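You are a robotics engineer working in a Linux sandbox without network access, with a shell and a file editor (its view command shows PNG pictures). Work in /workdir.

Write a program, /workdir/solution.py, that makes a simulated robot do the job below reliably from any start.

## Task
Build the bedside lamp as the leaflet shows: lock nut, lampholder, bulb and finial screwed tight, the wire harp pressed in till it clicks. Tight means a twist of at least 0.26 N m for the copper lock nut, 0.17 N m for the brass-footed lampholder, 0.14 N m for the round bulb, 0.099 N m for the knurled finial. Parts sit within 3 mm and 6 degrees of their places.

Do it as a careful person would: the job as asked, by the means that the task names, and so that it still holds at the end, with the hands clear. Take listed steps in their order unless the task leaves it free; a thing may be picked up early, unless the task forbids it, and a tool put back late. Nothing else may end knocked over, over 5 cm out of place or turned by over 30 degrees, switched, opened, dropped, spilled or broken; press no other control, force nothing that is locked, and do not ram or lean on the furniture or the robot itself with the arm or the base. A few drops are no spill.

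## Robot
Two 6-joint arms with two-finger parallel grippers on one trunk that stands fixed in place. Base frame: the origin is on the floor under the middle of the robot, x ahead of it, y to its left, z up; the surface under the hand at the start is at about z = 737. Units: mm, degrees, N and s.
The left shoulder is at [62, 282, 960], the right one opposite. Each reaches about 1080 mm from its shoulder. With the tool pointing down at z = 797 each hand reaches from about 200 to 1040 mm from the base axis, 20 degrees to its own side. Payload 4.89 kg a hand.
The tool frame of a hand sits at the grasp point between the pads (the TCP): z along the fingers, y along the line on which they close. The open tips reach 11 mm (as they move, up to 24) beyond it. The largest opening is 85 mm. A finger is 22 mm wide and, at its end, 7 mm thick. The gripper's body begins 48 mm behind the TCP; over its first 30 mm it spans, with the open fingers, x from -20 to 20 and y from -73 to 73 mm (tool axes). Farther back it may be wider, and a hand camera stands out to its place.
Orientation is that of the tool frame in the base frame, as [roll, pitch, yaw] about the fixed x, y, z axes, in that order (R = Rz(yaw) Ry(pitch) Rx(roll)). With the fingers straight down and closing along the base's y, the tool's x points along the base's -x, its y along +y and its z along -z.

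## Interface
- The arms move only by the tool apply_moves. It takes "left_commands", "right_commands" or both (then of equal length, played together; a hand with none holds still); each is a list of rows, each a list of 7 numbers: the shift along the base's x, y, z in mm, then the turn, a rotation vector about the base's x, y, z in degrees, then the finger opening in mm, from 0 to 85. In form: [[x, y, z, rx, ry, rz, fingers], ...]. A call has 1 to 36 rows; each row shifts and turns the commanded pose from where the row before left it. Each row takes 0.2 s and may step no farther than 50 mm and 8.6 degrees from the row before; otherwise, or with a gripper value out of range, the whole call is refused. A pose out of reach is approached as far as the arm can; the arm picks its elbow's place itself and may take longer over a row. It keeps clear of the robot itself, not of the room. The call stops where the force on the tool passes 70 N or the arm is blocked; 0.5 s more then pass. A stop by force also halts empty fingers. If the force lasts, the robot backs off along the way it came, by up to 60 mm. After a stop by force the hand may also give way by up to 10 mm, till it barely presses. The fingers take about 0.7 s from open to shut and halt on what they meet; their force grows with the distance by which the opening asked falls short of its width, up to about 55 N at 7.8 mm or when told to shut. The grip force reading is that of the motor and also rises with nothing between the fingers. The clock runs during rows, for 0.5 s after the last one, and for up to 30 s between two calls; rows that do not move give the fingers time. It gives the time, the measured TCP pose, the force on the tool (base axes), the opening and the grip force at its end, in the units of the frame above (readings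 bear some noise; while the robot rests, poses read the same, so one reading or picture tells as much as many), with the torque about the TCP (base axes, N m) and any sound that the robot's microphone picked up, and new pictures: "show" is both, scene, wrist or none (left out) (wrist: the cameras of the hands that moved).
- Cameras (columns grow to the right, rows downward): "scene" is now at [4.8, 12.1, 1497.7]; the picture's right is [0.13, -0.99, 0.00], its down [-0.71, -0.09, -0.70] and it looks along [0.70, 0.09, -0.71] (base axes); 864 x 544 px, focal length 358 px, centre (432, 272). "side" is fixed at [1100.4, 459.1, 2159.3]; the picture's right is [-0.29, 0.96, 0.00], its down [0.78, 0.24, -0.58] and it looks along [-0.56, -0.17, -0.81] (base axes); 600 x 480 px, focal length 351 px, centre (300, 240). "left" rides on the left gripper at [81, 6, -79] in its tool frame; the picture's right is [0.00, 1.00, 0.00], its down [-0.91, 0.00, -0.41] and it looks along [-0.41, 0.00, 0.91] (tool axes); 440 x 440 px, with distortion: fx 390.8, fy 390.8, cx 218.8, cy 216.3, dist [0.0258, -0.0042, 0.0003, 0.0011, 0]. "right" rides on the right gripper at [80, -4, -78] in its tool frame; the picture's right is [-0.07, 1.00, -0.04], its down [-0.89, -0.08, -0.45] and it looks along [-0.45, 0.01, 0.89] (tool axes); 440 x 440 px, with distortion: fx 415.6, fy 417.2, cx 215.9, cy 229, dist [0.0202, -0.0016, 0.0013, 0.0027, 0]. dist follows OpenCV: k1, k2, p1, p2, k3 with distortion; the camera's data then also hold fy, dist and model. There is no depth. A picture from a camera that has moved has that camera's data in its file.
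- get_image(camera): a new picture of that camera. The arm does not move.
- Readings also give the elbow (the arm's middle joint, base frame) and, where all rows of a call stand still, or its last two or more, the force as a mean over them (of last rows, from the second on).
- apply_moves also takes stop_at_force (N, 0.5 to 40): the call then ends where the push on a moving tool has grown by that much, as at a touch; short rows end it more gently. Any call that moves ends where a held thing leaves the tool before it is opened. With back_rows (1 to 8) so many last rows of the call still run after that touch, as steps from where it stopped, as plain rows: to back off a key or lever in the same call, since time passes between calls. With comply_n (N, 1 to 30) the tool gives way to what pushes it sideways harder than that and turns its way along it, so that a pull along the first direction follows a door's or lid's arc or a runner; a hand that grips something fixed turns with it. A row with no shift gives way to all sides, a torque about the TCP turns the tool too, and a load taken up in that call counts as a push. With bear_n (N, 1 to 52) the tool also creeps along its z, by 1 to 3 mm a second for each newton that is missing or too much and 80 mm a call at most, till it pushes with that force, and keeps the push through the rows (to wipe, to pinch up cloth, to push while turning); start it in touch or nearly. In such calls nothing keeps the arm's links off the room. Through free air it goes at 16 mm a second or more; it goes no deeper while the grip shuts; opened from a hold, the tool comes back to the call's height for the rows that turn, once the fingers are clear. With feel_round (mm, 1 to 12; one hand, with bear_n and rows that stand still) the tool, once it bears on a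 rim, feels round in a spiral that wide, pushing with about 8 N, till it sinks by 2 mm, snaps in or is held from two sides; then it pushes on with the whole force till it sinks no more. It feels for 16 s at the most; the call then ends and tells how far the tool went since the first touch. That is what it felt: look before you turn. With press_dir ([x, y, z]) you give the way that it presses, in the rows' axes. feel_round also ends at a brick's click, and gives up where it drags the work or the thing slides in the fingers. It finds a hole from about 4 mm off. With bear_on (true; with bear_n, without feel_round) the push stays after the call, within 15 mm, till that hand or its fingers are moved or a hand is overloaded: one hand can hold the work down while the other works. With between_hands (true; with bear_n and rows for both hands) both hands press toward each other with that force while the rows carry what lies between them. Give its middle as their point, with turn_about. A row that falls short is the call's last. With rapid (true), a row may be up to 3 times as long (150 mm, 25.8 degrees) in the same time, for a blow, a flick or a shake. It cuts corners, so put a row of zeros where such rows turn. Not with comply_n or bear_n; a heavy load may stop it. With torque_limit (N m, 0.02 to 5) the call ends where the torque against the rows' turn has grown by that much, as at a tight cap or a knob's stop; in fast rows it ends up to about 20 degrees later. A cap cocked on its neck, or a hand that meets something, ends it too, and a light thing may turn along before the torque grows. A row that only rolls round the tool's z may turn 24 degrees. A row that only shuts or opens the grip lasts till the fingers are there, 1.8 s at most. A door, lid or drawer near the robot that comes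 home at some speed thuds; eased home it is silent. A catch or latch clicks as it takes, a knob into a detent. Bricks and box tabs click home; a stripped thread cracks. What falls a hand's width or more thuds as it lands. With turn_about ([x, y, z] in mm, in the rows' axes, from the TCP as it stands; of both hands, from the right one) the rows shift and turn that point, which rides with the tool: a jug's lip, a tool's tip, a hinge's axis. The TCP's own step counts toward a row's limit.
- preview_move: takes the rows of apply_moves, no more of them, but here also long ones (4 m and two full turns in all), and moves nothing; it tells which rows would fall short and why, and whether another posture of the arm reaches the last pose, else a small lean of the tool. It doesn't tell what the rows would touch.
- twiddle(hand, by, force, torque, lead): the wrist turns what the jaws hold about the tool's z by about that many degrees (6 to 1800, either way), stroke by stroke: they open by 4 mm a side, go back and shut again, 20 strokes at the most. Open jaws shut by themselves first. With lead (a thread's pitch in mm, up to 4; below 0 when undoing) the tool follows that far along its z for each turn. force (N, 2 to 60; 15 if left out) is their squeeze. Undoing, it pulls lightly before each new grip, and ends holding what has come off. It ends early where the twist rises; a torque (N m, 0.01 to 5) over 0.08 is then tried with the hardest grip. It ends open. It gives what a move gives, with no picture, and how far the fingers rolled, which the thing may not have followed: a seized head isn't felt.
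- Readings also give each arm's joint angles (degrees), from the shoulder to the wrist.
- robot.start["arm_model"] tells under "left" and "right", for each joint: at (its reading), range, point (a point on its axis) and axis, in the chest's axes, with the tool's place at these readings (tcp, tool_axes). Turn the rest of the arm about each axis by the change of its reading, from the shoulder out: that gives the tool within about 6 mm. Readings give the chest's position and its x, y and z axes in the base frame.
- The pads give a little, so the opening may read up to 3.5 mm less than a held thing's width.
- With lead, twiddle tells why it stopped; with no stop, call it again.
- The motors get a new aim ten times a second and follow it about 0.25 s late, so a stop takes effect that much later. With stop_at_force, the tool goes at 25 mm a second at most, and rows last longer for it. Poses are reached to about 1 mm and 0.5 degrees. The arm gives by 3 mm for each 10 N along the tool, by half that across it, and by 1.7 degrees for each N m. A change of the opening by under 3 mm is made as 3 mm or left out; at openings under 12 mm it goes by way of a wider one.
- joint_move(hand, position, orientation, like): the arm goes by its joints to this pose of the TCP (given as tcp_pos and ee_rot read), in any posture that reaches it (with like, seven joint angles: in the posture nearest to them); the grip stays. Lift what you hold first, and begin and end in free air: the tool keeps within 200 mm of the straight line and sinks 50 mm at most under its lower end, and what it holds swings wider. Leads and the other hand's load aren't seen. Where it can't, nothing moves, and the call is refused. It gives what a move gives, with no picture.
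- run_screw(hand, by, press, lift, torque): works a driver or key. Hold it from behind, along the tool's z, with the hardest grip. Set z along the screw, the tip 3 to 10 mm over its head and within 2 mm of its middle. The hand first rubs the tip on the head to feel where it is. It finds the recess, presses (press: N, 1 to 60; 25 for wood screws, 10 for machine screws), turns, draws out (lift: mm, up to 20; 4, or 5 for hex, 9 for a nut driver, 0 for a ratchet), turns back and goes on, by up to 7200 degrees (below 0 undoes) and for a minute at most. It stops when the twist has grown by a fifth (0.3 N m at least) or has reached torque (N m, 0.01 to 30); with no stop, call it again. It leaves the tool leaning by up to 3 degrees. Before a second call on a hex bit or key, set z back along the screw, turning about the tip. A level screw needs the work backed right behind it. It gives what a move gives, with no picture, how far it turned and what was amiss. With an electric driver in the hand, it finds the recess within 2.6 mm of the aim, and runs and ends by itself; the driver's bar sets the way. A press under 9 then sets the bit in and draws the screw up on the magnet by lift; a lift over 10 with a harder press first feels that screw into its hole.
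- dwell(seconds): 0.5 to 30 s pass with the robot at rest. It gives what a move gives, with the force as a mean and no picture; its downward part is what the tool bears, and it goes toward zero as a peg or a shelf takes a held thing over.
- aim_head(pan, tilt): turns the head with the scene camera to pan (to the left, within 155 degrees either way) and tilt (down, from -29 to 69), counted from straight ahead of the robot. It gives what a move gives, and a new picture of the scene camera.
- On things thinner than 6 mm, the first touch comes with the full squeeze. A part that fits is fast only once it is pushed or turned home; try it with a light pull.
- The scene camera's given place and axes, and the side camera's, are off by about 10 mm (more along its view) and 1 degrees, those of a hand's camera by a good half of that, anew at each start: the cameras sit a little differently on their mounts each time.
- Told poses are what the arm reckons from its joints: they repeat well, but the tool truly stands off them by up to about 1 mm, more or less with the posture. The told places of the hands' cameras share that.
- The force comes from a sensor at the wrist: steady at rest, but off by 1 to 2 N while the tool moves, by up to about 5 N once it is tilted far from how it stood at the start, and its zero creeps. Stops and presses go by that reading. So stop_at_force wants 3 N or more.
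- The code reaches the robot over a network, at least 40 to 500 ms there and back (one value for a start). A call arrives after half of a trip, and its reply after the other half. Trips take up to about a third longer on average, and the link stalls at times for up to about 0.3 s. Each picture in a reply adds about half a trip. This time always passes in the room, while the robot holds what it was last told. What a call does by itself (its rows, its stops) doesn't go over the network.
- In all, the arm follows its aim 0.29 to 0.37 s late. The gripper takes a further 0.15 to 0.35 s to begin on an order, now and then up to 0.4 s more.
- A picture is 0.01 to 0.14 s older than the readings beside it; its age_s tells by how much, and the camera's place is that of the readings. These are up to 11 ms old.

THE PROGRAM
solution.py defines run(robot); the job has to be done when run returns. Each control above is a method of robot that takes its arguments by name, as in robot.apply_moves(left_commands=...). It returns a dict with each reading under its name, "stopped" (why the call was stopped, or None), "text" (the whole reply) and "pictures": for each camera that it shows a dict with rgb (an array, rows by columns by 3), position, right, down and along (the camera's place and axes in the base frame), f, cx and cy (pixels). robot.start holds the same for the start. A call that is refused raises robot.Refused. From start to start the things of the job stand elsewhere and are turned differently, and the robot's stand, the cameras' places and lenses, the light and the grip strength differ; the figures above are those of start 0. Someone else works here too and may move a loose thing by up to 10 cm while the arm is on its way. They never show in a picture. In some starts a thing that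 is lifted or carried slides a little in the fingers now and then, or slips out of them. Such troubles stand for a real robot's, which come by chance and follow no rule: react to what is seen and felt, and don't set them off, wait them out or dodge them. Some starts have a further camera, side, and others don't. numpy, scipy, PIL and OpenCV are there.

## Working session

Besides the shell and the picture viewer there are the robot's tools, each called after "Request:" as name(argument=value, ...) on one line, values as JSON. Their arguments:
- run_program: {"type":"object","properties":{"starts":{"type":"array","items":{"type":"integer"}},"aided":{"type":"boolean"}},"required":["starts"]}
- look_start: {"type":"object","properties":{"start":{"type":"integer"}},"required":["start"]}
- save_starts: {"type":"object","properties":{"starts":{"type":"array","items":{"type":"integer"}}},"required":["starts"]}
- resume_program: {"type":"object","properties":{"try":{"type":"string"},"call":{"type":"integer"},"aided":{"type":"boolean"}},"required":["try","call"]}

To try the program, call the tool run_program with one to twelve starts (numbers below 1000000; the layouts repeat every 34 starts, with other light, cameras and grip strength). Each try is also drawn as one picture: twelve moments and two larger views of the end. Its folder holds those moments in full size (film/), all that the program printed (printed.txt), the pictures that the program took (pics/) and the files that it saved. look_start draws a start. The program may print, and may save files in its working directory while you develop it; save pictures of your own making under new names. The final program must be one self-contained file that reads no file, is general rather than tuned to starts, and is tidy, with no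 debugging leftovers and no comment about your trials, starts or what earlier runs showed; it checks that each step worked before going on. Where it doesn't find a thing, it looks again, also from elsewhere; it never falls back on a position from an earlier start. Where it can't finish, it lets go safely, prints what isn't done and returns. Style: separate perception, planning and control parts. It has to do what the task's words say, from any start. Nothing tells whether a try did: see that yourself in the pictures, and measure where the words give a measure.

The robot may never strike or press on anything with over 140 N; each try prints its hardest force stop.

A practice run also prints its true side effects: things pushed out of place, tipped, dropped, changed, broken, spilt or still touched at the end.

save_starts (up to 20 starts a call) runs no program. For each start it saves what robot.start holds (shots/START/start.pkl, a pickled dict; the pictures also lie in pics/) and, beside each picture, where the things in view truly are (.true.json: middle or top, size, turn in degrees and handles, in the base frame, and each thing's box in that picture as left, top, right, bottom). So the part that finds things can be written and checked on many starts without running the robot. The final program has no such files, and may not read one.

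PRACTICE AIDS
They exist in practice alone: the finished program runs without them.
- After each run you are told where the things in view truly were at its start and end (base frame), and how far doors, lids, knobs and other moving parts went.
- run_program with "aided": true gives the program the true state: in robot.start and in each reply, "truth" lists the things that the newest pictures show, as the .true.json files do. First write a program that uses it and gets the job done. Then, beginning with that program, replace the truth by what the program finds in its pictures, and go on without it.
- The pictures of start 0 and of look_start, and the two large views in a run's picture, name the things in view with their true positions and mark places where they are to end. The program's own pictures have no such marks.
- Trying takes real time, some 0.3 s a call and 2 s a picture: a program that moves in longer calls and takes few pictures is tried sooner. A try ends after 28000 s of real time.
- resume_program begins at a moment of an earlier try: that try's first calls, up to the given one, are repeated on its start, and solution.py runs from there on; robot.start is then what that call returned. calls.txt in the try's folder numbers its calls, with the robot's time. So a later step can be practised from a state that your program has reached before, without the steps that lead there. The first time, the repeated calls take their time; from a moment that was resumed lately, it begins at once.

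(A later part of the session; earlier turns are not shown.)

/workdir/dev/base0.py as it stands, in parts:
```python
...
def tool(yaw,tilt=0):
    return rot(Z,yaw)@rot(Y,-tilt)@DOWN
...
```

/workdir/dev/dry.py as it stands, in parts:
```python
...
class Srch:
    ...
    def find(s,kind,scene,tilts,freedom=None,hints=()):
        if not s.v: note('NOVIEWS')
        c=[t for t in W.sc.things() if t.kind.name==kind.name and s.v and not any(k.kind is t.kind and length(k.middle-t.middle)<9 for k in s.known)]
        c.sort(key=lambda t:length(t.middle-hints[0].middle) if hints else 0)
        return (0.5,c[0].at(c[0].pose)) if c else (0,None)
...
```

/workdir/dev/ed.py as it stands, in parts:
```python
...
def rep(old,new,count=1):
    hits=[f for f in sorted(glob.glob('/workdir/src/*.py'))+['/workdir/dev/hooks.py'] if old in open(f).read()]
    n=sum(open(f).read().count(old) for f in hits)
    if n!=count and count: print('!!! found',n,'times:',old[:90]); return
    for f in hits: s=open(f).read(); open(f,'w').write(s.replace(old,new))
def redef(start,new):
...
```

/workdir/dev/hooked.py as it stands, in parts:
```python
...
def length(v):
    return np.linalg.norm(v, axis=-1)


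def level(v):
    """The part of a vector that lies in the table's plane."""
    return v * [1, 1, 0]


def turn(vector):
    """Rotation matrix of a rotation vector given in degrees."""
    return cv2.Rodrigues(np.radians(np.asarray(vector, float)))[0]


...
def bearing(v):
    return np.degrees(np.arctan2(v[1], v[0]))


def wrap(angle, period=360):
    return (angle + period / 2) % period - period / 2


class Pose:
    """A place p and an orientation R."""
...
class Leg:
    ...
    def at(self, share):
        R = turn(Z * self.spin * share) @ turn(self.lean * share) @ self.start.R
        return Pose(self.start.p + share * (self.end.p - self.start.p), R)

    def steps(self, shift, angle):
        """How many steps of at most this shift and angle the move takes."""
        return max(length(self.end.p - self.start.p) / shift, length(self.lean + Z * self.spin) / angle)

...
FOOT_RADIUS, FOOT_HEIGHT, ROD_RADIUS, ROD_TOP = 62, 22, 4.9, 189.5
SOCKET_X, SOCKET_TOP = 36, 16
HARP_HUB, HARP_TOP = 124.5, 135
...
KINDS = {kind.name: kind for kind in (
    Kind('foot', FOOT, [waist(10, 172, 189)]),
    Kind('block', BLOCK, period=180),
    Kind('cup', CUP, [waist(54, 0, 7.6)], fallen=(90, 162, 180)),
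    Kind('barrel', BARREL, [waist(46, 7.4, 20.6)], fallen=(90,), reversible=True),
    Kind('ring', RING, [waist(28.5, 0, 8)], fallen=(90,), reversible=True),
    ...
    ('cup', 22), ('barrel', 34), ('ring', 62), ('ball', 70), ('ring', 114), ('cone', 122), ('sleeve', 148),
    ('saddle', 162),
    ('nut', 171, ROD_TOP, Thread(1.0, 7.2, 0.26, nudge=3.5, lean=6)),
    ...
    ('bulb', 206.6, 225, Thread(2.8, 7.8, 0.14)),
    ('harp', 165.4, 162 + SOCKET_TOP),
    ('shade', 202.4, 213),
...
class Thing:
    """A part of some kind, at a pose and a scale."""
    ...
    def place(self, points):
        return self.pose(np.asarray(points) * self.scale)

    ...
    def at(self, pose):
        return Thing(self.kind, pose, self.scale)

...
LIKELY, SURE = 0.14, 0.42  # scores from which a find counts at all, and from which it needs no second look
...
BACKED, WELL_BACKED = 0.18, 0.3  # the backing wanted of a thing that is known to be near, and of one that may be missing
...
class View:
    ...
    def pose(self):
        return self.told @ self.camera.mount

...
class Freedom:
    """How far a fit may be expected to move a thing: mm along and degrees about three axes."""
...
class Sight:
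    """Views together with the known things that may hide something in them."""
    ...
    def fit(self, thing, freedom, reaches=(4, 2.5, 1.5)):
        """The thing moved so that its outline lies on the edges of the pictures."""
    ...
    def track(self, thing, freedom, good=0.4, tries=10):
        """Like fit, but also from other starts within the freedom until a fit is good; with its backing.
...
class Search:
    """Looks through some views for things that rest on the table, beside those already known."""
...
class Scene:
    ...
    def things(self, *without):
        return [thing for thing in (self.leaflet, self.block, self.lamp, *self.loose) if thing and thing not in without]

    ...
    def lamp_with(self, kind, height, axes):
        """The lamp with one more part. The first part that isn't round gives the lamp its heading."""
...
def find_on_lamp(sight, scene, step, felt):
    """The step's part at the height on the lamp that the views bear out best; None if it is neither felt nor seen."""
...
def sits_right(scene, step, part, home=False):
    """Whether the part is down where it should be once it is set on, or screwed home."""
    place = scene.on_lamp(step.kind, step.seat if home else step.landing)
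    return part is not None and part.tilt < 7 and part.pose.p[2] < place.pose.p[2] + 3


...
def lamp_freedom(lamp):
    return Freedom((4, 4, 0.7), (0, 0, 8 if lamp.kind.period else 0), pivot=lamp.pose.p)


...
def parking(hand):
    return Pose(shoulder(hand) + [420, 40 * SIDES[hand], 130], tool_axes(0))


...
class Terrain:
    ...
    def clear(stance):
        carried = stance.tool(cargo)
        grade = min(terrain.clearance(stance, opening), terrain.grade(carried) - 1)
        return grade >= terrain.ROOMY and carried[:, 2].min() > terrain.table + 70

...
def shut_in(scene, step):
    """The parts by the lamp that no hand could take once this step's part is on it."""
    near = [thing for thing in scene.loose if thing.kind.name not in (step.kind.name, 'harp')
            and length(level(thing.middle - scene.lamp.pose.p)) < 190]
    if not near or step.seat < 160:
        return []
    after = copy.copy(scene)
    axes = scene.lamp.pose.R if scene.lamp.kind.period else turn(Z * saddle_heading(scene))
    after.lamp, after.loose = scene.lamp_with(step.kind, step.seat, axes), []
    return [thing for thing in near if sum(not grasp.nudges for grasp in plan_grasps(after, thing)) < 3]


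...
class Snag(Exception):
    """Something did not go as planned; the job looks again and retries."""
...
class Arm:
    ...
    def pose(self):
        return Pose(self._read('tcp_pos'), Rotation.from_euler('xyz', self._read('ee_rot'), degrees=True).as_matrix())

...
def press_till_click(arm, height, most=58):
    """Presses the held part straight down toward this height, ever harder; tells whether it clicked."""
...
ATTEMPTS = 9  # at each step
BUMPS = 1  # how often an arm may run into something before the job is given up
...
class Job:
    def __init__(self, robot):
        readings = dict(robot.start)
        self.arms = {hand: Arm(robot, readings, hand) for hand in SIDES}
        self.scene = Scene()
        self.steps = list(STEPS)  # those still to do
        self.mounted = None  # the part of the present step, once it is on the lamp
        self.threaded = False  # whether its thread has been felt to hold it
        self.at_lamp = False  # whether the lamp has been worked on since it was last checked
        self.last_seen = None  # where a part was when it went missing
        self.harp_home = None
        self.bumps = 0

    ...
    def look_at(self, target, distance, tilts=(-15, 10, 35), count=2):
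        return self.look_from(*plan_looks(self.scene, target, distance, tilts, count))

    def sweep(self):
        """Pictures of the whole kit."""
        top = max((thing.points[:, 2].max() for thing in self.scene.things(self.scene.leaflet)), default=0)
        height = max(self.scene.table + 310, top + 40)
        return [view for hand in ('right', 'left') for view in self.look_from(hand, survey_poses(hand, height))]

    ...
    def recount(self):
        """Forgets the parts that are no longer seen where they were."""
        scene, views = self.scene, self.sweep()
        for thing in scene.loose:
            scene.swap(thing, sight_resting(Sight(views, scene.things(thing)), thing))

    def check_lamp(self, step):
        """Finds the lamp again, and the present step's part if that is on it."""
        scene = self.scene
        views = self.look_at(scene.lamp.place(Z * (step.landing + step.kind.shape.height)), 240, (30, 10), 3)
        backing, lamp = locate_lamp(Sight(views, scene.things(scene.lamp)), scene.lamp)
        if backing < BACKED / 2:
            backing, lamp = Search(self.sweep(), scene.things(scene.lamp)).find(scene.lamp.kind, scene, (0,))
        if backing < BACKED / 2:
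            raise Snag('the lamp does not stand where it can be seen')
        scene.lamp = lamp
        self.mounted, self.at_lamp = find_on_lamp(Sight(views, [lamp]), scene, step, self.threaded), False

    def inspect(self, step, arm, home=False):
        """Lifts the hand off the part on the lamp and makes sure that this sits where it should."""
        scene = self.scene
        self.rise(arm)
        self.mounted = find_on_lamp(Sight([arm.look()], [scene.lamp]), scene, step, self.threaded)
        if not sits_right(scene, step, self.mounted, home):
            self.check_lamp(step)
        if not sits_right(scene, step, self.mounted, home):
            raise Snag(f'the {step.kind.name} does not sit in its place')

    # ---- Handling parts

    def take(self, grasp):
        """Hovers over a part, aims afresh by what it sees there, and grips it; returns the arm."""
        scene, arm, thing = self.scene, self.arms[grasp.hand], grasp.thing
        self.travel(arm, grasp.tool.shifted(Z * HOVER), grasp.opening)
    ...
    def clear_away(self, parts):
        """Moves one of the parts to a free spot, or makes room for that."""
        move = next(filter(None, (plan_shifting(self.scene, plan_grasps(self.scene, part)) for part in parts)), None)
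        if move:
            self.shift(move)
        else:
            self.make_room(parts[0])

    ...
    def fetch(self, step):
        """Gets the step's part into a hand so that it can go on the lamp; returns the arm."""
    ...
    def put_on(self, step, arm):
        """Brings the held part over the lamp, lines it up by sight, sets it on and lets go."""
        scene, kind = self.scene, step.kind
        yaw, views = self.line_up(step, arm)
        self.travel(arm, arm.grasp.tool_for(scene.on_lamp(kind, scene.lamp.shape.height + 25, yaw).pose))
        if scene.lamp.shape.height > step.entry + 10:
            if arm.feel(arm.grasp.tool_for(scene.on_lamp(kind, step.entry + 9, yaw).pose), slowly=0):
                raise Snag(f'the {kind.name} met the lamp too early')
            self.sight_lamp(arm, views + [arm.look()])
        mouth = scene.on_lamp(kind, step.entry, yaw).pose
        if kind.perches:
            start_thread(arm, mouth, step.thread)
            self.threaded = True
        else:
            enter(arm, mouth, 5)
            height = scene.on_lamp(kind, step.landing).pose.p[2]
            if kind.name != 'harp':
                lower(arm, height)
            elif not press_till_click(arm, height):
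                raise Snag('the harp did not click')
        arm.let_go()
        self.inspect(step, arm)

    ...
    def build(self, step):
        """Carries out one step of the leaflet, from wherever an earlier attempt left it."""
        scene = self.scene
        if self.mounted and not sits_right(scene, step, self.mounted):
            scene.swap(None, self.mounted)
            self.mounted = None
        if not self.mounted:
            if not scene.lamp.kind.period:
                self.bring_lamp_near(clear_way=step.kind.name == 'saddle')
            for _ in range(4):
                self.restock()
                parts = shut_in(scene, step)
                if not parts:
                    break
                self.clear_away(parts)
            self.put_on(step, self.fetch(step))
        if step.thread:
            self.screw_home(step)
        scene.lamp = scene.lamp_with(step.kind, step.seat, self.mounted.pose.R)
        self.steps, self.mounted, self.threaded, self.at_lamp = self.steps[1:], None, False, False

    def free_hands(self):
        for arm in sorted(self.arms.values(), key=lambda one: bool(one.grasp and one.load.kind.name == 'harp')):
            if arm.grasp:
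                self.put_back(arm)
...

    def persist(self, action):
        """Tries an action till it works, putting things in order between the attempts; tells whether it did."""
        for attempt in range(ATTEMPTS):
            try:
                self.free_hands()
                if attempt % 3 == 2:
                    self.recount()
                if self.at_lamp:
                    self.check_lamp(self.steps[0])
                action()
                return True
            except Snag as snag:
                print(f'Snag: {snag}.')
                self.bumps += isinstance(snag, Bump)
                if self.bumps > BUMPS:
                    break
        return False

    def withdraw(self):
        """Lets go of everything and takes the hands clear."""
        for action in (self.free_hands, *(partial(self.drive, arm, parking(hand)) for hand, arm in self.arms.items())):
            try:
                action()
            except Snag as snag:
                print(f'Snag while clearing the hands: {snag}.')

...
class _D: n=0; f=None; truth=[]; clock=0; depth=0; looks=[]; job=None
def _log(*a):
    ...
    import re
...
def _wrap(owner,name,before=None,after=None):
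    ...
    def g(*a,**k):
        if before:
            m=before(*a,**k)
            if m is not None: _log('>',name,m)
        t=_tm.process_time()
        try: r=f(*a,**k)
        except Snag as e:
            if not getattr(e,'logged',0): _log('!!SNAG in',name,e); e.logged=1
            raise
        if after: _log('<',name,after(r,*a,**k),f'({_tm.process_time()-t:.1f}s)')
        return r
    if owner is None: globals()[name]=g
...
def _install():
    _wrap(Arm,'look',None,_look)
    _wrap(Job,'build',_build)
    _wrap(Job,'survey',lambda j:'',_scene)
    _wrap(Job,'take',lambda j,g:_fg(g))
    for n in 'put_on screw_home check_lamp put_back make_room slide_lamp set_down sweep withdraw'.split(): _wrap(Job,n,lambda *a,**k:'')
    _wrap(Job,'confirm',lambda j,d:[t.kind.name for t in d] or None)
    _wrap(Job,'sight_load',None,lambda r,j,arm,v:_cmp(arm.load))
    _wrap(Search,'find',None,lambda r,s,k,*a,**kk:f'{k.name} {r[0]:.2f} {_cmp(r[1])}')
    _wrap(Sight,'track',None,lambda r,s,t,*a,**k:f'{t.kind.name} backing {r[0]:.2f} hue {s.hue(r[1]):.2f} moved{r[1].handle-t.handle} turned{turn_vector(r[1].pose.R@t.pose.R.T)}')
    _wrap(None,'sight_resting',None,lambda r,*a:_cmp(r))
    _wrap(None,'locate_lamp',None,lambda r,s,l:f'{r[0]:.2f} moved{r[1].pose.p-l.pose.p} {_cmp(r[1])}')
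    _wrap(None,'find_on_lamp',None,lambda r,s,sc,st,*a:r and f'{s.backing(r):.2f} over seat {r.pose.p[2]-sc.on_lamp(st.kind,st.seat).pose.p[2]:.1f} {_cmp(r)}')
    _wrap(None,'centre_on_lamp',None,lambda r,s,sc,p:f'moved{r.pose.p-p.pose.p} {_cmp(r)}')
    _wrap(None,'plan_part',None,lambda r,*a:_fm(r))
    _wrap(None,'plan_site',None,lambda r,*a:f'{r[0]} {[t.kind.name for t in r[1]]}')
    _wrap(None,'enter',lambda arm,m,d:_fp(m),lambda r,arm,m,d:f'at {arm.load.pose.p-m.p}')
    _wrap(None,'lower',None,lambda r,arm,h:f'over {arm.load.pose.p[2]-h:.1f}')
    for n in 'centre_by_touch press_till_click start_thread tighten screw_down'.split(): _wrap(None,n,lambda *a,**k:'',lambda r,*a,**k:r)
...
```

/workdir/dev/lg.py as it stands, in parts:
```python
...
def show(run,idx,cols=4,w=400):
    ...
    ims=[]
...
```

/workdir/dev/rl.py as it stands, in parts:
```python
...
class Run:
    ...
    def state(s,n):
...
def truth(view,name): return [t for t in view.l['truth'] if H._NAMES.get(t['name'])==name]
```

```bash
cd /workdir && cat dev/ed.py && cat > /tmp/a.py <<'E'
from rl import *
for name in ['020_start40','020_start41','022_start43','023_start44','023_start46','023_start53','023_start55']:
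    try: R=Run(name)
    except Exception as e: print(name,e); continue
    last=None;out=[]
    for l in R.looks:
        d={t['name']:t for t in l['truth']}
        if 'harp saddle' in d and d['harp saddle']['centre'][2]>850:
            k=(d['harp saddle'].get('yaw'),d.get('round lamp foot',{}).get('yaw'))
            if k[0]!=last: out.append((l['n'],*k))
            last=k[0]
    print(name,out)
E
dev/py /tmp/a.py; grep -n "locate_lamp\|lamp_freedom" src/* dev/*.py | grep -v hooked | cut -c1-150; cat dev/dry.py
```

```text
import glob
def rep(old,new,count=1):
    hits=[f for f in sorted(glob.glob('/workdir/src/*.py'))+['/workdir/dev/hooks.py'] if old in open(f).read()]
    n=sum(open(f).read().count(old) for f in hits)
    if n!=count and count: print('!!! found',n,'times:',old[:90]); return
    for f in hits: s=open(f).read(); open(f,'w').write(s.replace(old,new))
def redef(start,new):
    "replace the def/class block that begins with this text"
    hits=[f for f in sorted(glob.glob('/workdir/src/*.py')) if '\n'+start in open(f).read()]
    if len(hits)!=1 or open(hits[0]).read().count('\n'+start)!=1: print('!!! block',len(hits),start); return
    L=open(hits[0]).read().split('\n');i=next(k for k,l in enumerate(L) if l.startswith(start));ind=len(start)-len(start.lstrip());j=i+1
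    while j<len(L) and (not L[j].strip() or len(L[j])-len(L[j].lstrip())>ind): j+=1
    if new:
        while not L[j-1].strip(): j-=1
    L[i:j]=new.strip('\n').split('\n') if new else []
    open(hits[0],'w').write('\n'.join(L))
020_start40 []
020_start41 []
022_start43 [(244, 13.0, -115.0), (673, -84.0, 158.0), (720, -85.0, 158.0), (787, -86.0, 157.0), (831, -85.0, 157.0), (894, -86.0, 156.0), (1225, -91.0, 154.0)]
023_start44 [(238, 30.0, 0.0), (344, 29.0, -1.0), (451, 27.0, -2.0), (577, 25.0, -4.0)]
023_start46 [(244, -150.0, 104.0), (355, -157.0, 99.0), (462, -160.0, 95.0), (724, -161.0, 95.0)]
023_start53 [(447, 30.0, 104.0), (546, 29.0, 104.0), (591, 28.0, 104.0), (650, 26.0, 102.0)]
023_start55 [(651, -15.0, -119.0), (752, -17.0, -120.0), (851, -19.0, -123.0), (952, -22.0, -126.0)]
src/20_perception.py:753:    scene.lamp = scene.lamp.at(locate_lamp(sight, both)[1].pose)
src/20_perception.py:758:def lamp_freedom(lamp):
src/20_perception.py:762:def locate_lamp(sight, lamp):
src/20_perception.py:764:    backing, lamp = sight.track(lamp, lamp_freedom(lamp), good=0.3, tries=6)
src/20_perception.py:767:        turned = sight.fit(turned, lamp_freedom(lamp))
src/50_job.py:160:        backing, lamp = locate_lamp(Sight(views, scene.things(scene.lamp)), scene.lamp)
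src/50_job.py:343:        backing, lamp = locate_lamp(Sight(views), scene.lamp)
dev/built.py:1216:    scene.lamp = scene.lamp.at(locate_lamp(sight, both)[1].pose)
dev/built.py:1221:def lamp_freedom(lamp):
dev/built.py:1225:def locate_lamp(sight, lamp):
dev/built.py:1227:    backing, lamp = sight.track(lamp, lamp_freedom(lamp), good=0.3, tries=6)
dev/built.py:1230:        turned = sight.fit(turned, lamp_freedom(lamp))
dev/built.py:2167:        backing, lamp = locate_lamp(Sight(views, scene.things(scene.lamp)), scene.lamp)
dev/built.py:2327:        backing, lamp = locate_lamp(Sight(views), scene.lamp)
dev/dry.py:119:S.harp_in=lambda b,s:(0,None);S.locate_lamp=lambda s,l:(0.6,l) if true(l) else (0,l);S.locate_held=lambda v,h:(0.6,h);S.centre_on_lamp=
dev/dry_src.py:1221:    scene.lamp = scene.lamp.at(locate_lamp(sight, both)[1].pose)
dev/dry_src.py:1226:def lamp_freedom(lamp):
dev/dry_src.py:1230:def locate_lamp(sight, lamp):
dev/dry_src.py:1232:    backing, lamp = sight.track(lamp, lamp_freedom(lamp), good=0.3, tries=6)
dev/dry_src.py:1235:        turned = sight.fit(turned, lamp_freedom(lamp))
dev/dry_src.py:2250:        backing, lamp = locate_lamp(Sight(views, scene.things(scene.lamp)), scene.lamp)
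dev/dry_src.py:2429:        backing, lamp = locate_lamp(Sight(views), scene.lamp)
dev/hooks.py:96:    _wrap(None,'locate_lamp',None,lambda r,s,l:f'{r[0]:.2f} moved{r[1].pose.p-l.pose.p} {_cmp(r[1])}')
"""dry.py MODE SEEDS... : the real Job on a kinematic robot with true perception. MODE: n normal, m moved, s slips"""
import sys,glob,os,json,time,io,contextlib,traceback
_src=''.join(open(f).read() for f in sorted(glob.glob('/workdir/src/*.py')))
open('/workdir/dev/dry_src.py','w').write(_src)
import dry_src as S
from dry_src import *
from scipy.spatial import cKDTree
from multiprocessing import Pool
cv2.setNumThreads(1);np.set_printoptions(suppress=True,precision=0,linewidth=200)
NAMES={'round lamp foot':'foot','brass foot cup':'cup','maple barrel':'barrel','brass ring':'ring','glazed ball':'ball','walnut cone':'cone','black neck sleeve':'sleeve','harp saddle':'saddle','linen shade':'shade','copper lock nut':'nut','brass-footed lampholder':'lampholder','round bulb':'bulb','wire harp':'harp','knurled finial':'finial'}
def scene_of(s):
    seen={};rng=np.random.default_rng(s)
    for f in glob.glob(f'/workdir/shots/{s%34}/pics/*.true.json'):
        for t in json.load(open(f))['things']: seen[(t['name'],tuple(t['centre']))]=t
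    T=[(NAMES[t['name']],t) for t in seen.values() if t['name'] in NAMES];f=dict(T)['foot'];sc=Scene();sc.table=f['foot_top_z'][0];sc.scale=(f['size'][0]+f['size'][2])/314
    for n,t in T:
        k=KINDS[n];R=turn(Z*(t['yaw'] if t['tilt']<20 else rng.uniform(0,360)))@turn(X*t['tilt']*(t['tilt']>20));th=Thing(k,Pose(t['centre']-R@k.shape.middle*sc.scale,R),sc.scale)
        th=th.resting(np.r_[th.middle[:2],sc.table+4*(n=='harp')])
        if n=='foot': sc.lamp=th
        else: sc.loose.append(th)
        if n=='harp':
            R=R if R[1,0]<0 else turn(Z*180)@R
            sc.block=Thing(KINDS['block'],Pose(th.pose.p+R@[30.5*sc.scale,0,-4],R),sc.scale)
    b=sc.block;up=unit(b.pose.R@[0,.58,.81]);o=b.pose([-205,110,0])
    sc.leaflet=find_leaflet(o+rng.uniform(-192,192,(300,1))*b.pose.R[:,0]+rng.uniform(20,280,(300,1))*up,sc.table)
    sc.surroundings=Terrain.around(sc.bench)
    need=Counter(st.kind for st in STEPS)-Counter(t.kind for t in sc.loose)
    for k in need.elements(): sc.loose.append(scatter(sc,Thing(k,Pose(sc.lamp.pose.p,turn(X*k.rests[0])),sc.scale),200,rng))
    return sc
def scatter(sc,th,far,rng,tilt=None):
    for i in range(300):
        R=turn(Z*rng.uniform(0,360))@turn(X*tilt) if tilt is not None else turn(Z*rng.uniform(-30,30))@th.pose.R
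        t=th.at(Pose(R=R)).resting(np.r_[th.middle[:2],sc.table]+heading(rng.uniform(0,360))*rng.uniform(0.3,1)*(far+i))
        q=sc.bench.inverse(t.middle)[:2]
        if (q>MAT[0]+t.reach*.7).all() and (q<MAT[1]-t.reach*.7).all() and all(cKDTree(o.points[::3,:2]).query(t.points[::3,:2])[0].min()>4 and not overlap(t,o) for o in sc.things(th) if length(o.middle-t.middle)<o.reach+t.reach+9): return t
    return th
class W: pass
class Rob:
    class Refused(Exception): pass
    def __init__(s):
        s.pose={'left':Pose([594,295,1080],tool_axes(0)),'right':Pose([631,-189,1039],tool_axes(0))};s.w={h:85 for h in SIDES};s.held={h:None for h in SIDES};s.clock=0;s.start=s.read()
    def read(s,stopped=None):
        r={'text':'','stopped':stopped}
        for h,p in s.pose.items(): r.update({h+'_tcp_pos':p.p,h+'_ee_rot':Rotation.from_matrix(p.R).as_euler('xyz',degrees=True),h+'_grip_width':s.w[h],h+'_contact_force':[0,0,0],h+'_wrist_torque':[0,0,0]})
        return r
    def hit(s,h):
        p=s.pose[h];st=posture(h,p,180);o=other_hand(h)
        if not posture(h,p,8): note('RANGE')
        if gap_between(st.spheres,posture(o,s.pose[o],180).spheres)<-5: note('ARMS')
        P=p(np.vstack([finger_points(round(s.w[h])),HAND_POINTS]));L=s.held[h] and p(s.held[h].points[::5])
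        if P[:,2].min()<W.sc.table-0.5 and not s.held[h]: note('TABLE')
        q=W.sc.bench.inverse(P)
        if (q[:,2]<neighbours_height(q[:,0],q[:,1])-8).any(): note('NEIGHBOUR')
        for t in W.sc.things():
            if length(t.middle-p.p)>t.reach+420: continue
            if not hasattr(t,'kd'): t.kd=cKDTree(t.points);t.box=(t.points.min(0)-3,t.points.max(0)+3)
            near=lambda Q:(lambda A:len(A) and t.kd.query(A,distance_upper_bound=3)[0].min()<1.3)(Q[((Q>t.box[0])&(Q<t.box[1])).all(1)])
            if t.kd.query(st.links,distance_upper_bound=60)[0].min()<LINK_RADIUS-4: note('LINK-'+t.kind.name)
            if near(P) and not (t is W.sc.lamp and (s.held[h] and W.pressing or W.on and W.on.kind.name=='finial')): note('HAND-'+t.kind.name+'@'+where())
            if L is not None and near(L) and not (t.kind.name=='block' and s.held[h].kind.name=='harp') and not (t is W.sc.lamp and length(level(p(s.held[h].pose.p)-t.pose.p))<3): note('LOAD-'+t.kind.name+'@'+where())
    def apply_moves(s,stop_at_force=None,torque_limit=None,**k):
        (key,rows),=k.items();h=key[:-9];s.clock+=0.9+0.2*len(rows);sc=W.sc;W.pressing=bool(stop_at_force)
        for r in rows:
            if length(r[:3])>50 or length(r[3:6])>(24 if angle_between(np.abs(r[3:6]),np.abs(s.pose[h].axis))<3 else 8.6): raise s.Refused(str(r))
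            s.pose[h]=p=Pose(s.pose[h].p+r[:3],turn(r[3:6])@s.pose[h].R)
            if s.held[h] and r[6]>s.w[h]+2:
                t=s.held[h].at(p@s.held[h].pose);s.held[h]=None
                if t.kind.name=='foot': sc.lamp=t.at(Pose(np.r_[t.pose.p[:2],sc.table],t.pose.R))
                elif length(level(t.pose.p-sc.lamp.pose.p))<5: W.on=t.at(Pose(sc.on_lamp(t.kind,W.job.steps[0].landing).pose.p,t.pose.R));s.pose[h]=p.shifted(W.on.pose.p-t.pose.p);W.job.arms[h].aim=s.pose[h]
                else:
                    dz=0 if t.kind.name=='harp' else sc.table-t.points[:,2].min();t=t.at(t.pose.shifted(Z*dz));s.pose[h]=W.job.arms[h].aim=p.shifted(Z*dz)
                    sc.swap(None,t if t.kind.name=='harp' else comes_to_rest(t,sc.table))
            if not s.held[h]:
                g=W.grasp
                if g and r[6]<g.width:
                    t=true(g.thing);W.grasp=None;s.w[h]=g.width;s.held[h]=g.held
                    if t is sc.lamp: sc.lamp=None
                    else: sc.swap(t,None)
                else: s.w[h]=r[6]
            s.hit(h)
            if s.held[h] and W.mode=='s' and W.slips<2 and s.held[h].kind.name!='foot' and length(r[:3])>8 and W.rng.random()<0.008:
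                t=s.held[h].at(p@s.held[h].pose);s.held[h]=None;s.w[h]=r[6];W.slips+=1;o=t.kind.rests+t.kind.fallen;tilt=o[W.rng.integers(len(o))]
                sc.swap(None,scatter(sc,t,100,W.rng,tilt));note(f'<slip{tilt}>');return s.read('the held thing left the tool')
        return s.read()
def where(): return '.'.join(f.name for f in traceback.extract_stack()[-6:-4])
def note(x):
    if not W.out or x not in W.out[-2:]: W.out.append(x)
def true(th):
    c=[t for t in W.sc.things() if t.kind.name==th.kind.name and length(t.middle-th.middle)<15];return c[0] if c else None
class Srch:
    def __init__(s,v,known): s.known=list(known);s.sight=None;s.v=v
    def claim(s,t): s.known.append(t)
    def find(s,kind,scene,tilts,freedom=None,hints=()):
        if not s.v: note('NOVIEWS')
        c=[t for t in W.sc.things() if t.kind.name==kind.name and s.v and not any(k.kind is t.kind and length(k.middle-t.middle)<9 for k in s.known)]
        c.sort(key=lambda t:length(t.middle-hints[0].middle) if hints else 0)
        return (0.5,c[0].at(c[0].pose)) if c else (0,None)
def survey(job):
    job.sweep();sc=job.scene=copy.copy(W.sc);sc.loose=[t.at(t.pose) for t in sc.loose];job.confirm([t for t in sc.loose if t.kind.name in('bulb','finial','saddle')])
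def screw(arm,g,th,*a):
    arm.set_fingers(g.width+7);arm.roll(-ROLL_LIMIT-arm.wound,23);arm.shift(-Z*(th.travel-1));arm.roll(2*ROLL_LIMIT,23);W.on=W.on.at(W.on.pose.shifted(-Z*th.travel));return 0.5
def wrapm(cls,name,pre):
    f=getattr(cls,name)
    def g(*a,**k): pre(*a,**k);return f(*a,**k)
    setattr(cls,name,g)
def on_take(job,g):
    W.out.append(f'{g.hand[0].upper()}{g.lean:.0f}'+('['+g.thing.kind.name[:3]+']')*(g.thing.kind is not job.steps[0].kind)+'~'*bool(g.nudges)+(f'({g.cost:.0f})' if g.cost>75 else ''))
    t=true(g.thing)
    if W.mode=='m' and t and t.kind.name!='harp' and W.rng.random()<0.15:
        n=scatter(W.sc,t,100,W.rng);note('<mv>')
        if t is W.sc.lamp: W.sc.lamp=n
        else: W.sc.swap(t,n)
def on_build(job,st):
    if W.step is not st:
        W.out.append('|'+st.kind.name[:3]);W.step=st
        if W.on: W.sc.lamp=job.scene.lamp.at(job.scene.lamp.pose);W.on=None
S.Sight=lambda *a:None;S.Search=Srch;Arm.look=lambda s:1;Job.survey=survey
S.sight_resting=lambda s,t:(lambda x:x and t.at(x.pose))(true(t))
S.harp_in=lambda b,s:(0,None);S.locate_lamp=lambda s,l:(0.6,l) if true(l) else (0,l);S.locate_held=lambda v,h:(0.6,h);S.centre_on_lamp=lambda s,sc,p:p;S.find_on_lamp=lambda *a:W.on
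S.start_thread=lambda arm,m,t:arm.feel(arm.grasp.tool_for(m));S.press_till_click=lambda arm,h:arm.feel(arm.aim.shifted(-Z*8)) or True;S.screw_down=screw
wrapm(Arm,'close_on',lambda a,g:setattr(W,'grasp',g));wrapm(Job,'take',on_take);wrapm(Job,'build',on_build)
def one(a):
    W.mode,s=a;W.sc=scene_of(s);W.rng=np.random.default_rng(s+7);W.out=[];W.grasp=W.on=W.step=None;W.slips=0;t0=time.process_time();r=Rob();W.job=Job(r)
    S.print=lambda x:W.out.append('{'+x[6:-1].replace('the ','')+'}') if x.startswith('Snag') else None
    try: W.job.run()
    except Exception: W.out.append(traceback.format_exc()[-500:])
    txt=' '.join(W.out)
    import re
    if not os.environ.get('V'): txt=re.sub(r'\|\w+ [LR]\d+( [LR]\d+)? *(?=\||$)','',txt)
    return f"{s} {'FAIL' if W.job.steps else 'ok'} {r.clock:.0f}s/{time.process_time()-t0:.0f} {txt}"
if __name__=='__main__':
    seeds=[x for a in sys.argv[2:] for x in (range(*map(int,a.split(':'))) if ':' in a else [int(a)])]
    with Pool(2) as p:
        for r in p.imap(one,[(sys.argv[1],s) for s in seeds]): print(r[:int(os.environ.get('C',420))],flush=True)
```

```bash
cd /workdir && cat src/40_control.py
```

```text
# ======================================================================================
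# Control
# ======================================================================================

TOUCH = 4  # the push at which a careful move stops
START_TURN = 100  # by how much a part is turned on to its thread before it is let go
SPIRAL = [np.zeros(3)] + [heading(yaw) * radius for radius, count in ((1.6, 6), (3.2, 10))
                          for yaw in np.arange(count) * 360 / count]


class Snag(Exception):
    """Something did not go as planned; the job looks again and retries."""


class Bump(Snag):
    """An arm ran into something unforeseen."""


class Arm:
    """One arm with its gripper and its camera."""

    MOST_ROWS = 36

    def __init__(self, robot, readings, hand):
        self.robot, self.readings, self.hand = robot, readings, hand
        self.camera = Camera()
        self.aim = self.pose  # the pose asked for; the tool stands off it by what it presses with
        self.fingers = WIDE_OPEN  # the opening asked for
        self.grasp = None  # how it holds what it carries

    def _read(self, name):
        return np.array(self.readings[f'{self.hand}_{name}'], float)

    @property
    def pose(self):
        return Pose(self._read('tcp_pos'), Rotation.from_euler('xyz', self._read('ee_rot'), degrees=True).as_matrix())

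    @property
    def opening(self):
        return float(np.clip(self._read('grip_width'), 0, WIDE_OPEN))

    @property
    def force(self):
        return self._read('contact_force')

    @property
    def twist(self):
        return self._read('wrist_torque')[2]

    @property
    def load(self):
        """What it carries, in the base frame."""
        return self.grasp and self.grasp.held.at(self.pose @ self.grasp.held.pose)

    def heard(self, sound):
        return any(sound in line for line in self.readings['text'].splitlines() if 'heard' in line)

    def look(self):
        picture = self.robot.get_image(camera=self.hand)['pictures'][self.hand]
        return View(picture, self.camera, self.pose, self.opening, self.load)

    def play(self, path, **limits):
        """Steps through the poses, a row each; tells whether one of the limits stopped it."""
        for chunk in itertools.batched(path, self.MOST_ROWS):
            rows = []
            for pose in chunk:
                step = np.round(np.r_[pose.p - self.aim.p, turn_vector(pose.R @ self.aim.R.T), self.fingers], 1)
                self.aim = Pose(self.aim.p + step[:3], turn(step[3:6]) @ self.aim.R)
                rows.append(step.tolist())
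            try:
                self.readings.update(self.robot.apply_moves(**{f'{self.hand}_commands': rows}, **limits))
                reason = self.readings['stopped'] or ('out of reach' in self.readings['text'] and 'out of reach')
            except self.robot.Refused as refusal:
                reason = f'a move was refused ({refusal})'
            if reason:
                self.aim = self.pose
                if 'asked' in reason and limits:
                    return True
                raise (Bump if 'its limit' in reason or 'blocked' in reason else Snag)(reason)
        return False

    def rest(self):
        """Stands still for a moment; returns the mean force."""
        self.play([self.aim] * 3)
        return self.force

    def set_fingers(self, opening):
        self.fingers = float(np.clip(opening, 0, WIDE_OPEN))
        self.play([self.aim])

    @property
    def empty(self):
        return self.opening < self.fingers + 1.4

    def holds(self, width):
        return not self.empty and abs(self.opening - width) < 2.5 + 0.06 * width

    def follow(self, legs, pace=1.0):
        """Runs along the legs through free air, easing into and out of each."""
        path = []
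        for leg in legs:
            count = int(np.ceil(leg.steps((25 if leg.plumb else 42) * pace, 8 * pace)))
            speeds = np.r_[0.3, 0.7, np.ones(max(count - 2, 0)), 0.7, 0.3, 0]
            path += [leg.at(share) for share in np.cumsum(speeds) / speeds.sum()]
        self.play(path)
        if length(self.pose.p - self.aim.p) > 8:
            self.aim = self.pose
            raise Snag('the arm fell short of a pose')
        self.settle(path[-1])

    def settle(self, goal):
        """Makes a short move through free air, and corrects it if the tool ends off the goal."""
        for _ in range(2):
            leg = Leg(self.aim, goal)
            if leg.steps(0.2, 0.2) > 1:
                self.play([*map(leg.at, np.linspace(0, 1, int(leg.steps(6, 4)) + 2)[1:]), goal])
            if Leg(self.pose, goal).steps(1.1, 1.0) < 1:
                break
            self.aim = self.pose

    def shift(self, way):
        """Moves the aim, whether or not the tool is free to follow."""
        self.play([self.aim.shifted(way * share) for share in (*np.linspace(0, 1, int(length(way) / 4) + 2)[1:], 1, 1)])

    def feel(self, goal, slowly=4, force=TOUCH):
        """Moves straight to the goal, the last stretch slowly; tells whether it touched something first."""
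        leg = Leg(self.aim, goal)
        distance = max(length(goal.p - leg.start.p), 0.1)
        marks = np.r_[np.arange(0, distance - slowly, 4.5), np.arange(max(distance - slowly, 0), distance, 1), distance]
        return self.play([*map(leg.at, marks[1:] / distance), goal], stop_at_force=force)

    def give(self, force):
        """The shift of the aim that adds this force to what the tool exerts, by the arm's springiness."""
        axis = self.pose.axis
        return 0.17 * (force + axis * (axis @ force))

    def ease(self, free):
        """Yields to what the hand holds till the force is back at its free value."""
        for _ in range(5):
            if length(self.force - free) < 1.8:
                break
            self.shift(1.1 * self.give(self.force - free))

    def roll(self, angle, rate, pitch=0.0, aside=0.0, **limits):
        """Turns clockwise, seen from above, by at most `rate` a row, sinking by the pitch for each turn.

        The axis is the tool's own, or lies so far aside along the pads.
        """
        start = self.aim
        return self.play([start.turned(turn(-Z * done), start(X * aside)).shifted(-Z * pitch * done / 360)
                          for done in np.linspace(0, angle, int(abs(angle) / rate) + 2)[1:]], **limits)

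    @property
    def wound(self):
        return wound(self.hand, self.pose)

    def close_on(self, grasp):
        """Comes down on a part from where it hovers and grips it."""
        self.settle(Pose(np.r_[grasp.tool.p[:2], self.aim.p[2]], grasp.tool.R))
        if self.feel(grasp.tool):
            short = self.pose.p[2] - grasp.tool.p[2]
            self.shift(Z * 2)
            if short > 2.5:
                raise Snag(f'the hand met something above the {grasp.thing.kind.name}')
        else:
            self.settle(grasp.tool)
        self.set_fingers(grasp.width - grasp.thing.kind.squeeze)
        if not grasp.nudges and not self.holds(grasp.width):
            self.set_fingers(grasp.opening)
            raise Snag(f'the fingers did not close on the {grasp.thing.kind.name}')
        self.grasp = grasp

    def let_go(self):
        grasp, self.grasp = self.grasp, None
        self.set_fingers(grasp.opening)


def enter(arm, mouth, depth):
    """Feeds the held part in by this depth from the pose at which it meets its counterpart, feeling round if it must."""
    for offset in SPIRAL:
        tool = arm.grasp.tool_for(mouth.shifted(offset))
        arm.settle(tool.shifted(Z * 3))
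        if not arm.feel(tool.shifted(-Z * depth), slowly=depth + 3) or arm.pose.p[2] < tool.p[2] - 0.7 * depth:
            return
        if arm.pose.p[2] > tool.p[2] + 2.5:
            mouth = mouth.shifted(Z * 1.5)
        arm.shift(Z * 3)
    raise Snag(f'the {arm.grasp.held.kind.name} does not go in')


def lower(arm, height):
    """Lowers the held part along what it is on till it rests at this height, yielding where it binds."""
    free = arm.rest()
    for attempt in range(8):
        arm.feel(arm.aim.shifted(Z * (height - 2.5 - arm.load.pose.p[2])), slowly=7)
        if arm.load.pose.p[2] < height + 2 + min(attempt, 2):
            break
        arm.shift(-Z)
        binding = level(arm.force - free)
        arm.shift(Z + arm.give(binding) + 0.4 * unit(binding))


def press_till_click(arm, height, most=58):
    """Presses the held part straight down toward this height, ever harder; tells whether it clicked."""
    free, clicked = arm.rest(), False
    for _ in range(25):
        resistance = arm.force - free
        if clicked or resistance[2] > most or arm.load.pose.p[2] < height - 4:
            break
        arm.shift(arm.give(-Z * 5 + 0.6 * level(resistance) * (resistance[2] > 3)))
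        clicked = arm.heard('snap') or arm.heard('click')
    arm.shift(arm.give(arm.force - free))
    return clicked


def start_thread(arm, mouth, thread):
    """Sets the held part on its thread and turns it under a light push, till a light pull shows that it holds."""
    for offset in SPIRAL[:7]:
        tool = arm.grasp.tool_for(mouth.shifted(offset))
        arm.settle(tool.shifted(Z * 4))
        free = arm.rest()
        if not arm.feel(tool.shifted(-Z * 8), slowly=12):
            break
        arm.shift(Z * (arm.give(arm.force - free)[2] - 1))
        arm.roll(START_TURN, 8, thread.pitch, aside=level(arm.load.pose.p - arm.pose.p) @ arm.pose.R[:, 0])
        arm.ease(free)
        arm.shift(Z * 2.2)
        if (free - arm.force)[2] > 2.2:
            return arm.ease(free)
        arm.shift(Z * 2)
        arm.roll(-START_TURN, 8)
    raise Snag(f'the thread does not take the {arm.grasp.held.kind.name}')


def centre_by_touch(arm, grasp):
    """Closes on a part of the lamp from two sides in turn, and each time yields till the lamp stands free."""
    for angle in (90, 0):
        arm.set_fingers(grasp.width + 7)
        arm.roll(angle - ROLL_LIMIT - arm.wound, 23)
        free = arm.rest()
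        arm.set_fingers(grasp.width - 4)
        arm.rest()
        arm.ease(free)


def tighten(arm, grasp, thread):
    """Turns a seated part on in small steps till it is well tight; returns the twist that two steps in a row reached.

    The hand leans on the lamp meanwhile, so that the foot stays put. No torque limit is used here,
    as the wrist turns back a little after such a stop.
    """
    arm.set_fingers(grasp.width + 7)
    arm.roll(min(0, ROLL_LIMIT - 110 - arm.wound), 23)
    arm.rest()
    free, twists, reached = arm.twist, [0], 0
    arm.set_fingers(grasp.width - (6 if grasp.thing.kind.rolls else WIDE_OPEN))
    arm.shift(-Z * thread.lean)
    while reached < 1.4 * thread.tight + 0.12 and len(twists) * thread.nudge < (100 if reached > 0.06 else 30):
        arm.roll(thread.nudge, 4)
        twists.append(arm.twist - free)
        reached = max(reached, min(twists[-2:]))
    arm.shift(Z * thread.lean)
    return reached


def screw_down(arm, grasp, thread, expected):
    """Screws a part down stroke by stroke, slowly from two thirds of the expected turn on; returns the final twist."""
    centre_by_touch(arm, grasp)
    turned = 0
    for _ in range(int(expected / (2 * ROLL_LIMIT)) + 7):
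        arm.set_fingers(grasp.width + 7)
        arm.roll(-ROLL_LIMIT - arm.wound, 23)
        arm.set_fingers(grasp.width - 4)
        if not arm.holds(grasp.width):
            raise Snag(f'the {grasp.thing.kind.name} is not between the fingers')
        pitch = thread.pitch * (turned < expected)
        quick = np.clip(0.67 * expected - turned, 0, 2 * ROLL_LIMIT)
        seated = any(arm.roll(angle, rate, pitch, torque_limit=0.08)
                     for angle, rate in ((quick, 23), (2 * ROLL_LIMIT - quick, 8)) if angle > 1)
        turned += arm.wound + ROLL_LIMIT
        twist = tighten(arm, grasp, thread) if seated else 0
        if twist > 1.3 * thread.tight:
            return twist
    raise Snag(f'the {grasp.thing.kind.name} does not get tight')
```

```bash
cd /workdir && cat > /tmp/e.py <<'E'
from ed import *
redef("def lamp_freedom(","")
redef("def locate_lamp(",'''
def locate_lamp(sight, lamp):
    """The lamp fitted to the views, with its backing. It keeps its heading, which most views don't show."""
    return sight.track(lamp, Freedom((4, 4, 0.7)), good=0.3, tries=6)


def turn_to_saddle(sight, lamp):
    """The lamp turned to the heading that its saddle shows, or None if no heading stands out."""
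    def turned(yaw):
        return lamp.at(lamp.pose @ Pose(R=turn(Z * yaw)))

    def saddle_on(whole):
        return Thing(KINDS['saddle'], Pose(whole.place(Z * SADDLE_SEAT), whole.pose.R), whole.scale)

    def beside(whole):
        return Sight(sight.views, [*sight.others, whole])

    yaws = np.arange(-90, 90, 3)
    backings = np.array([beside(whole).backing(saddle_on(whole), 300) for whole in map(turned, yaws)])
    yaw = yaws[backings.argmax()]
    saddle = beside(turned(yaw)).fit(saddle_on(turned(yaw)), Freedom((0.7, 0.7, 1), (0, 0, 3)))
    rival = backings[abs(wrap(yaws - yaw, 180)) > 15].max()
    if beside(turned(yaw)).backing(saddle, 300) < max(BACKED, rival + 0.1):
        return None
    return turned(bearing(lamp.pose.R.T @ saddle.pose.R[:, 0]))
''')
rep("SOCKET_X, SOCKET_TOP = 36, 16","SADDLE_SEAT, SOCKET_X, SOCKET_TOP = 162, 36, 16")
rep("    ('saddle', 162),","    ('saddle', SADDLE_SEAT),")
rep("('harp', 165.4, 162 + SOCKET_TOP)","('harp', 165.4, SADDLE_SEAT + SOCKET_TOP)")
rep("if not near or step.seat < 160:","if not near or step.seat < SADDLE_SEAT:")
redef("    def check_lamp(",'''
    def check_lamp(self, step):
        """Finds the lamp again, and the present step's part if that is on it."""
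        scene = self.scene
        for _ in range(2):
            views = self.look_at(scene.lamp.place(Z * (step.landing + step.kind.shape.height)), 240, (30, 10), 3)
            sight = Sight(views, scene.things(scene.lamp))
            backing, lamp = locate_lamp(sight, scene.lamp)
            if backing > BACKED:
                scene.lamp = lamp.kind.period and turn_to_saddle(sight, lamp) or lamp
                self.mounted, self.at_lamp = find_on_lamp(Sight(views, [scene.lamp]), scene, step, self.threaded), False
                return
            score, lamp = Search(self.sweep(), scene.things(scene.lamp)).find(scene.lamp.kind, scene, (0,))
            scene.lamp = lamp if score > LIKELY else scene.lamp
        raise Snag('the lamp does not stand where it can be seen')

    def sight_saddle(self):
        """Measures the heading of the saddle, which turns a little while the parts above it are tightened."""
        scene = self.scene
        sight = Sight(self.look_at(scene.lamp.place(Z * SADDLE_SEAT), 220, count=3), scene.things(scene.lamp))
        backing, lamp = locate_lamp(sight, scene.lamp)
        lamp = backing > BACKED and turn_to_saddle(sight, lamp)
        if not lamp:
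            self.at_lamp = True
            raise Snag('the saddle is not to be seen')
        scene.lamp = lamp
''')
rep("""                self.clear_away(parts)
            self.put_on(step, self.fetch(step))""","""                self.clear_away(parts)
            if step.kind.name == 'harp':
                self.sight_saddle()
            self.put_on(step, self.fetch(step))""")
rep("""    _wrap(None,'find_on_lamp',""","""    _wrap(None,'turn_to_saddle',None,lambda r,s,l:f"{bearing(l.pose.R[:,0]):.1f} -> {r and round(bearing(r.pose.R[:,0]),1)} true {[t.get('yaw') for t in _D.truth if t['name']=='harp saddle']}")
    _wrap(None,'find_on_lamp',""")
E
dev/py /tmp/e.py; sed -i 's/^S.harp_in=/S.turn_to_saddle=lambda s,l:l;S.harp_in=/' dev/dry.py
cat > /tmp/a.py <<'E'
from rl import *
for name in ['022_start43','023_start44','023_start46','023_start53','023_start55']:
    R=Run(name);ks=sorted(R.states)
    for a,b in zip(ks,ks[1:]):
        tag=R.states[a].split('_')[-1][:-3]
        if tag not in('lampholder','bulb','harp'): continue
        job=R.state(a);sc=job.scene;V=[v for v in R.views(a+1,b) if length(level(v.tool.p-sc.lamp.pose.p))<160 and v.tool.p[2]>sc.table+190]
        for name2,W in (('all',V),('last4',V[-4:]),('last',V[-1:]),('first2',V[:2])):
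            if not W: continue
            lamp=sc.lamp
            if name2.startswith('last') and tag!='harp': lamp=sc.lamp_with(job.steps[0].kind,job.steps[0].seat,np.eye(3))
            if name2=='all': continue
            t=time.time();s=Sight(W);bk,l=locate_lamp(s,lamp);r=turn_to_saddle(s,l);T=[t_ for v in W for t_ in truth(v,'saddle')]
            print(name,tag,name2,f'{bk:.2f}',r and T and round(wrap(bearing(r.pose.R[:,0])-T[-1]['yaw'],180),1),f'{time.time()-t:.1f}s')
E
dev/py /tmp/a.py
```

```text
022_start43 lampholder last4 0.41 1.6 1.6s
022_start43 lampholder last 0.34 1.0 0.4s
022_start43 lampholder first2 0.41 -0.3 0.4s
022_start43 bulb last4 0.51 1.0 1.7s
022_start43 bulb last 0.50 0.5 0.5s
022_start43 bulb first2 0.64 0.2 0.4s
022_start43 harp last4 0.60 0.7 1.4s
022_start43 harp last 0.53 0.8 0.4s
022_start43 harp first2 0.63 1.0 0.5s
023_start44 lampholder last4 0.47 1.6 1.6s
023_start44 lampholder last 0.44 -0.6 0.4s
023_start44 lampholder first2 0.45 -0.2 0.7s
023_start44 bulb last4 0.41 1.8 1.6s
023_start44 bulb last 0.39 -0.3 0.4s
023_start44 bulb first2 0.59 0.1 0.8s
023_start44 harp last4 0.53 0.5 0.9s
023_start44 harp last 0.47 2.4 0.4s
023_start44 harp first2 0.77 None 0.1s
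023_start46 lampholder last4 0.42 3.0 1.5s
023_start46 lampholder last 0.46 0.1 0.4s
023_start46 lampholder first2 0.45 0.5 0.7s
023_start46 bulb last4 0.47 0.2 1.6s
023_start46 bulb last 0.52 0.3 0.4s
023_start46 bulb first2 0.50 0.1 0.5s
023_start46 harp last4 0.42 None 0.9s
023_start46 harp last 0.38 None 0.4s
023_start46 harp first2 0.59 None 0.1s
023_start53 lampholder last4 0.39 2.2 1.5s
023_start53 lampholder last 0.40 0.3 0.4s
023_start53 lampholder first2 0.47 -0.4 0.7s
023_start53 bulb last4 0.41 0.0 0.8s
023_start53 bulb last 0.40 0.4 0.4s
023_start53 bulb first2 0.52 0.1 0.8s
023_start55 lampholder last4 0.53 1.7 1.5s
023_start55 lampholder last 0.49 -0.1 0.4s
023_start55 lampholder first2 0.56 0.3 0.7s
023_start55 bulb last4 0.51 2.9 1.6s
023_start55 bulb last 0.48 -0.3 0.5s
023_start55 bulb first2 0.58 -0.4 0.8s
023_start55 harp last4 0.53 -0.4 0.9s
023_start55 harp last 0.54 None 0.4s
023_start55 harp first2 0.66 None 0.1s
```

```bash
cd /workdir && cat > /tmp/e.py <<'E'
from ed import *
rep("self.threaded = False  # whether its thread has been felt to hold it","self.fast = False  # whether the lamp has been felt or heard to hold it")
rep("self.threaded","self.fast",0)
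rep("""            elif not press_till_click(arm, height):
                raise Snag('the harp did not click')
""","""            elif press_till_click(arm, height):
                self.fast = True
            else:
                raise Snag('the harp did not click')
""")
rep("if self.mounted and not sits_right(scene, step, self.mounted):","if self.mounted and not self.fast and not sits_right(scene, step, self.mounted):")
rep("""        if not self.mounted:
            if not scene.lamp.kind.period:""","""        if not self.mounted:
            self.fast = False
            if not scene.lamp.kind.period:""")
redef("    def persist(",'''
    def succeeds(self, action):
        """Carries out an action; tells whether that worked, and says what was amiss if not."""
        try:
            action()
            return True
        except Exception as trouble:
            print(f'{type(trouble).__name__}: {trouble}.')
            self.bumps += isinstance(trouble, Bump)
            return False

    def persist(self, action):
        """Tries an action till it works, putting things in order between the attempts; tells whether it did."""
        def attempt(count):
            self.free_hands()
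            if count % 3 == 2:
                self.recount()
            if self.at_lamp:
                self.check_lamp(self.steps[0])
            action()

        return any(self.succeeds(partial(attempt, count)) for count in range(ATTEMPTS) if self.bumps <= BUMPS)
''')
redef("    def withdraw(",'''
    def withdraw(self):
        """Lets go of everything and takes the hands clear."""
        for action in (self.free_hands, *(partial(self.drive, arm, parking(hand)) for hand, arm in self.arms.items())):
            any(self.succeeds(action) for _ in range(3))
''')
rep("""            raise
        if after:""","""            raise
        except Exception as e:
            if not getattr(e,'logged',0): _log('!!EXC',_tb.format_exc()); e.logged=1
            raise
        if after:""")
rep("set_down sweep withdraw'","set_down sweep withdraw sight_saddle'")
E
dev/py /tmp/e.py; python3 dev/build.py plain; (dev/py dev/dry.py m 125 126; dev/py dev/dry.py s 107 108; dev/py dev/dry.py n 3 20) 2>&1 | tail -20
```

```text
unused local ring in lathe
unused local sharp in lathe
unused local side in genexpr
unused local yaw in genexpr
unused local tip in finger_boxes
unused local half in finger_boxes
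unused local elbow in posture
unused local faint in _slopes
unused local ray in of
unused local free in find
unused local standing in refine
unused local anew in refine
unused local yaws in find_on_lamp
unused local inward in way_points
unused local ahead in plan_sightings
unused local aside in plan_sightings
unused local side in plan_sightings
unused local pose in survey_poses
unused local start in roll
unused local readings in __init__
unused local height in sweep
unused: {'Step'}
long lines: [514, 1084, 1197, 1224, 1798, 1848, 2036, 2192, 2635]
125 ok 1033s/50 |cup L40 <mv> {cup is not where it was} L0[foo] R40 |bar L55[har] R25 R45 |fin R110 <mv> {finial is not where it was} R110 R85 L0
126 ok 852s/34 |rin L0 HAND-foot@let_go.set_fingers 
107 ok 1022s/42 |bar R45 <slip0> {held thing left tool} R45 |rin L0[foo] R40 |con L45 <slip180> {held thing left tool} L130 R50 |fin R128~ R128 R88 R0
108 ok 1007s/45 |cup L40 <slip0> {held thing left tool} L40 <slip0> {held thing left tool} R40 |sle L10[foo] R0 |bul R61 LOAD-block@close_on.set_fingers LOAD-block@rise.follow |fin L120 L80 L0
3 ok 898s/36 |cup L0[foo] L45 |sad L120[bul] LOAD-saddle@close_on.set_fingers LOAD-saddle@rise.follow L0 
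20 ok 967s/42 |sad R125[lam] L5[foo] R0 |bul R98 HAND-block@close_on.set_fingers LOAD-block@close_on.set_fingers LOAD-block@rise.follow R30 |fin R85 L45 L0
```

```bash
cd /workdir && sed -i "s/if x.startswith('Snag') else None/if not x.startswith('The ') else None/" dev/dry.py && python3 dev/build.py dev | grep -v "unused local"; free -m; df -h /workdir | tail -1
```

```text
               total        used        free      shared  buff/cache   available
Mem:            3984         358        3289          13         565        3626
Swap:              0           0           0
/dev/vda        252G  3.6G   78G   5% /
```

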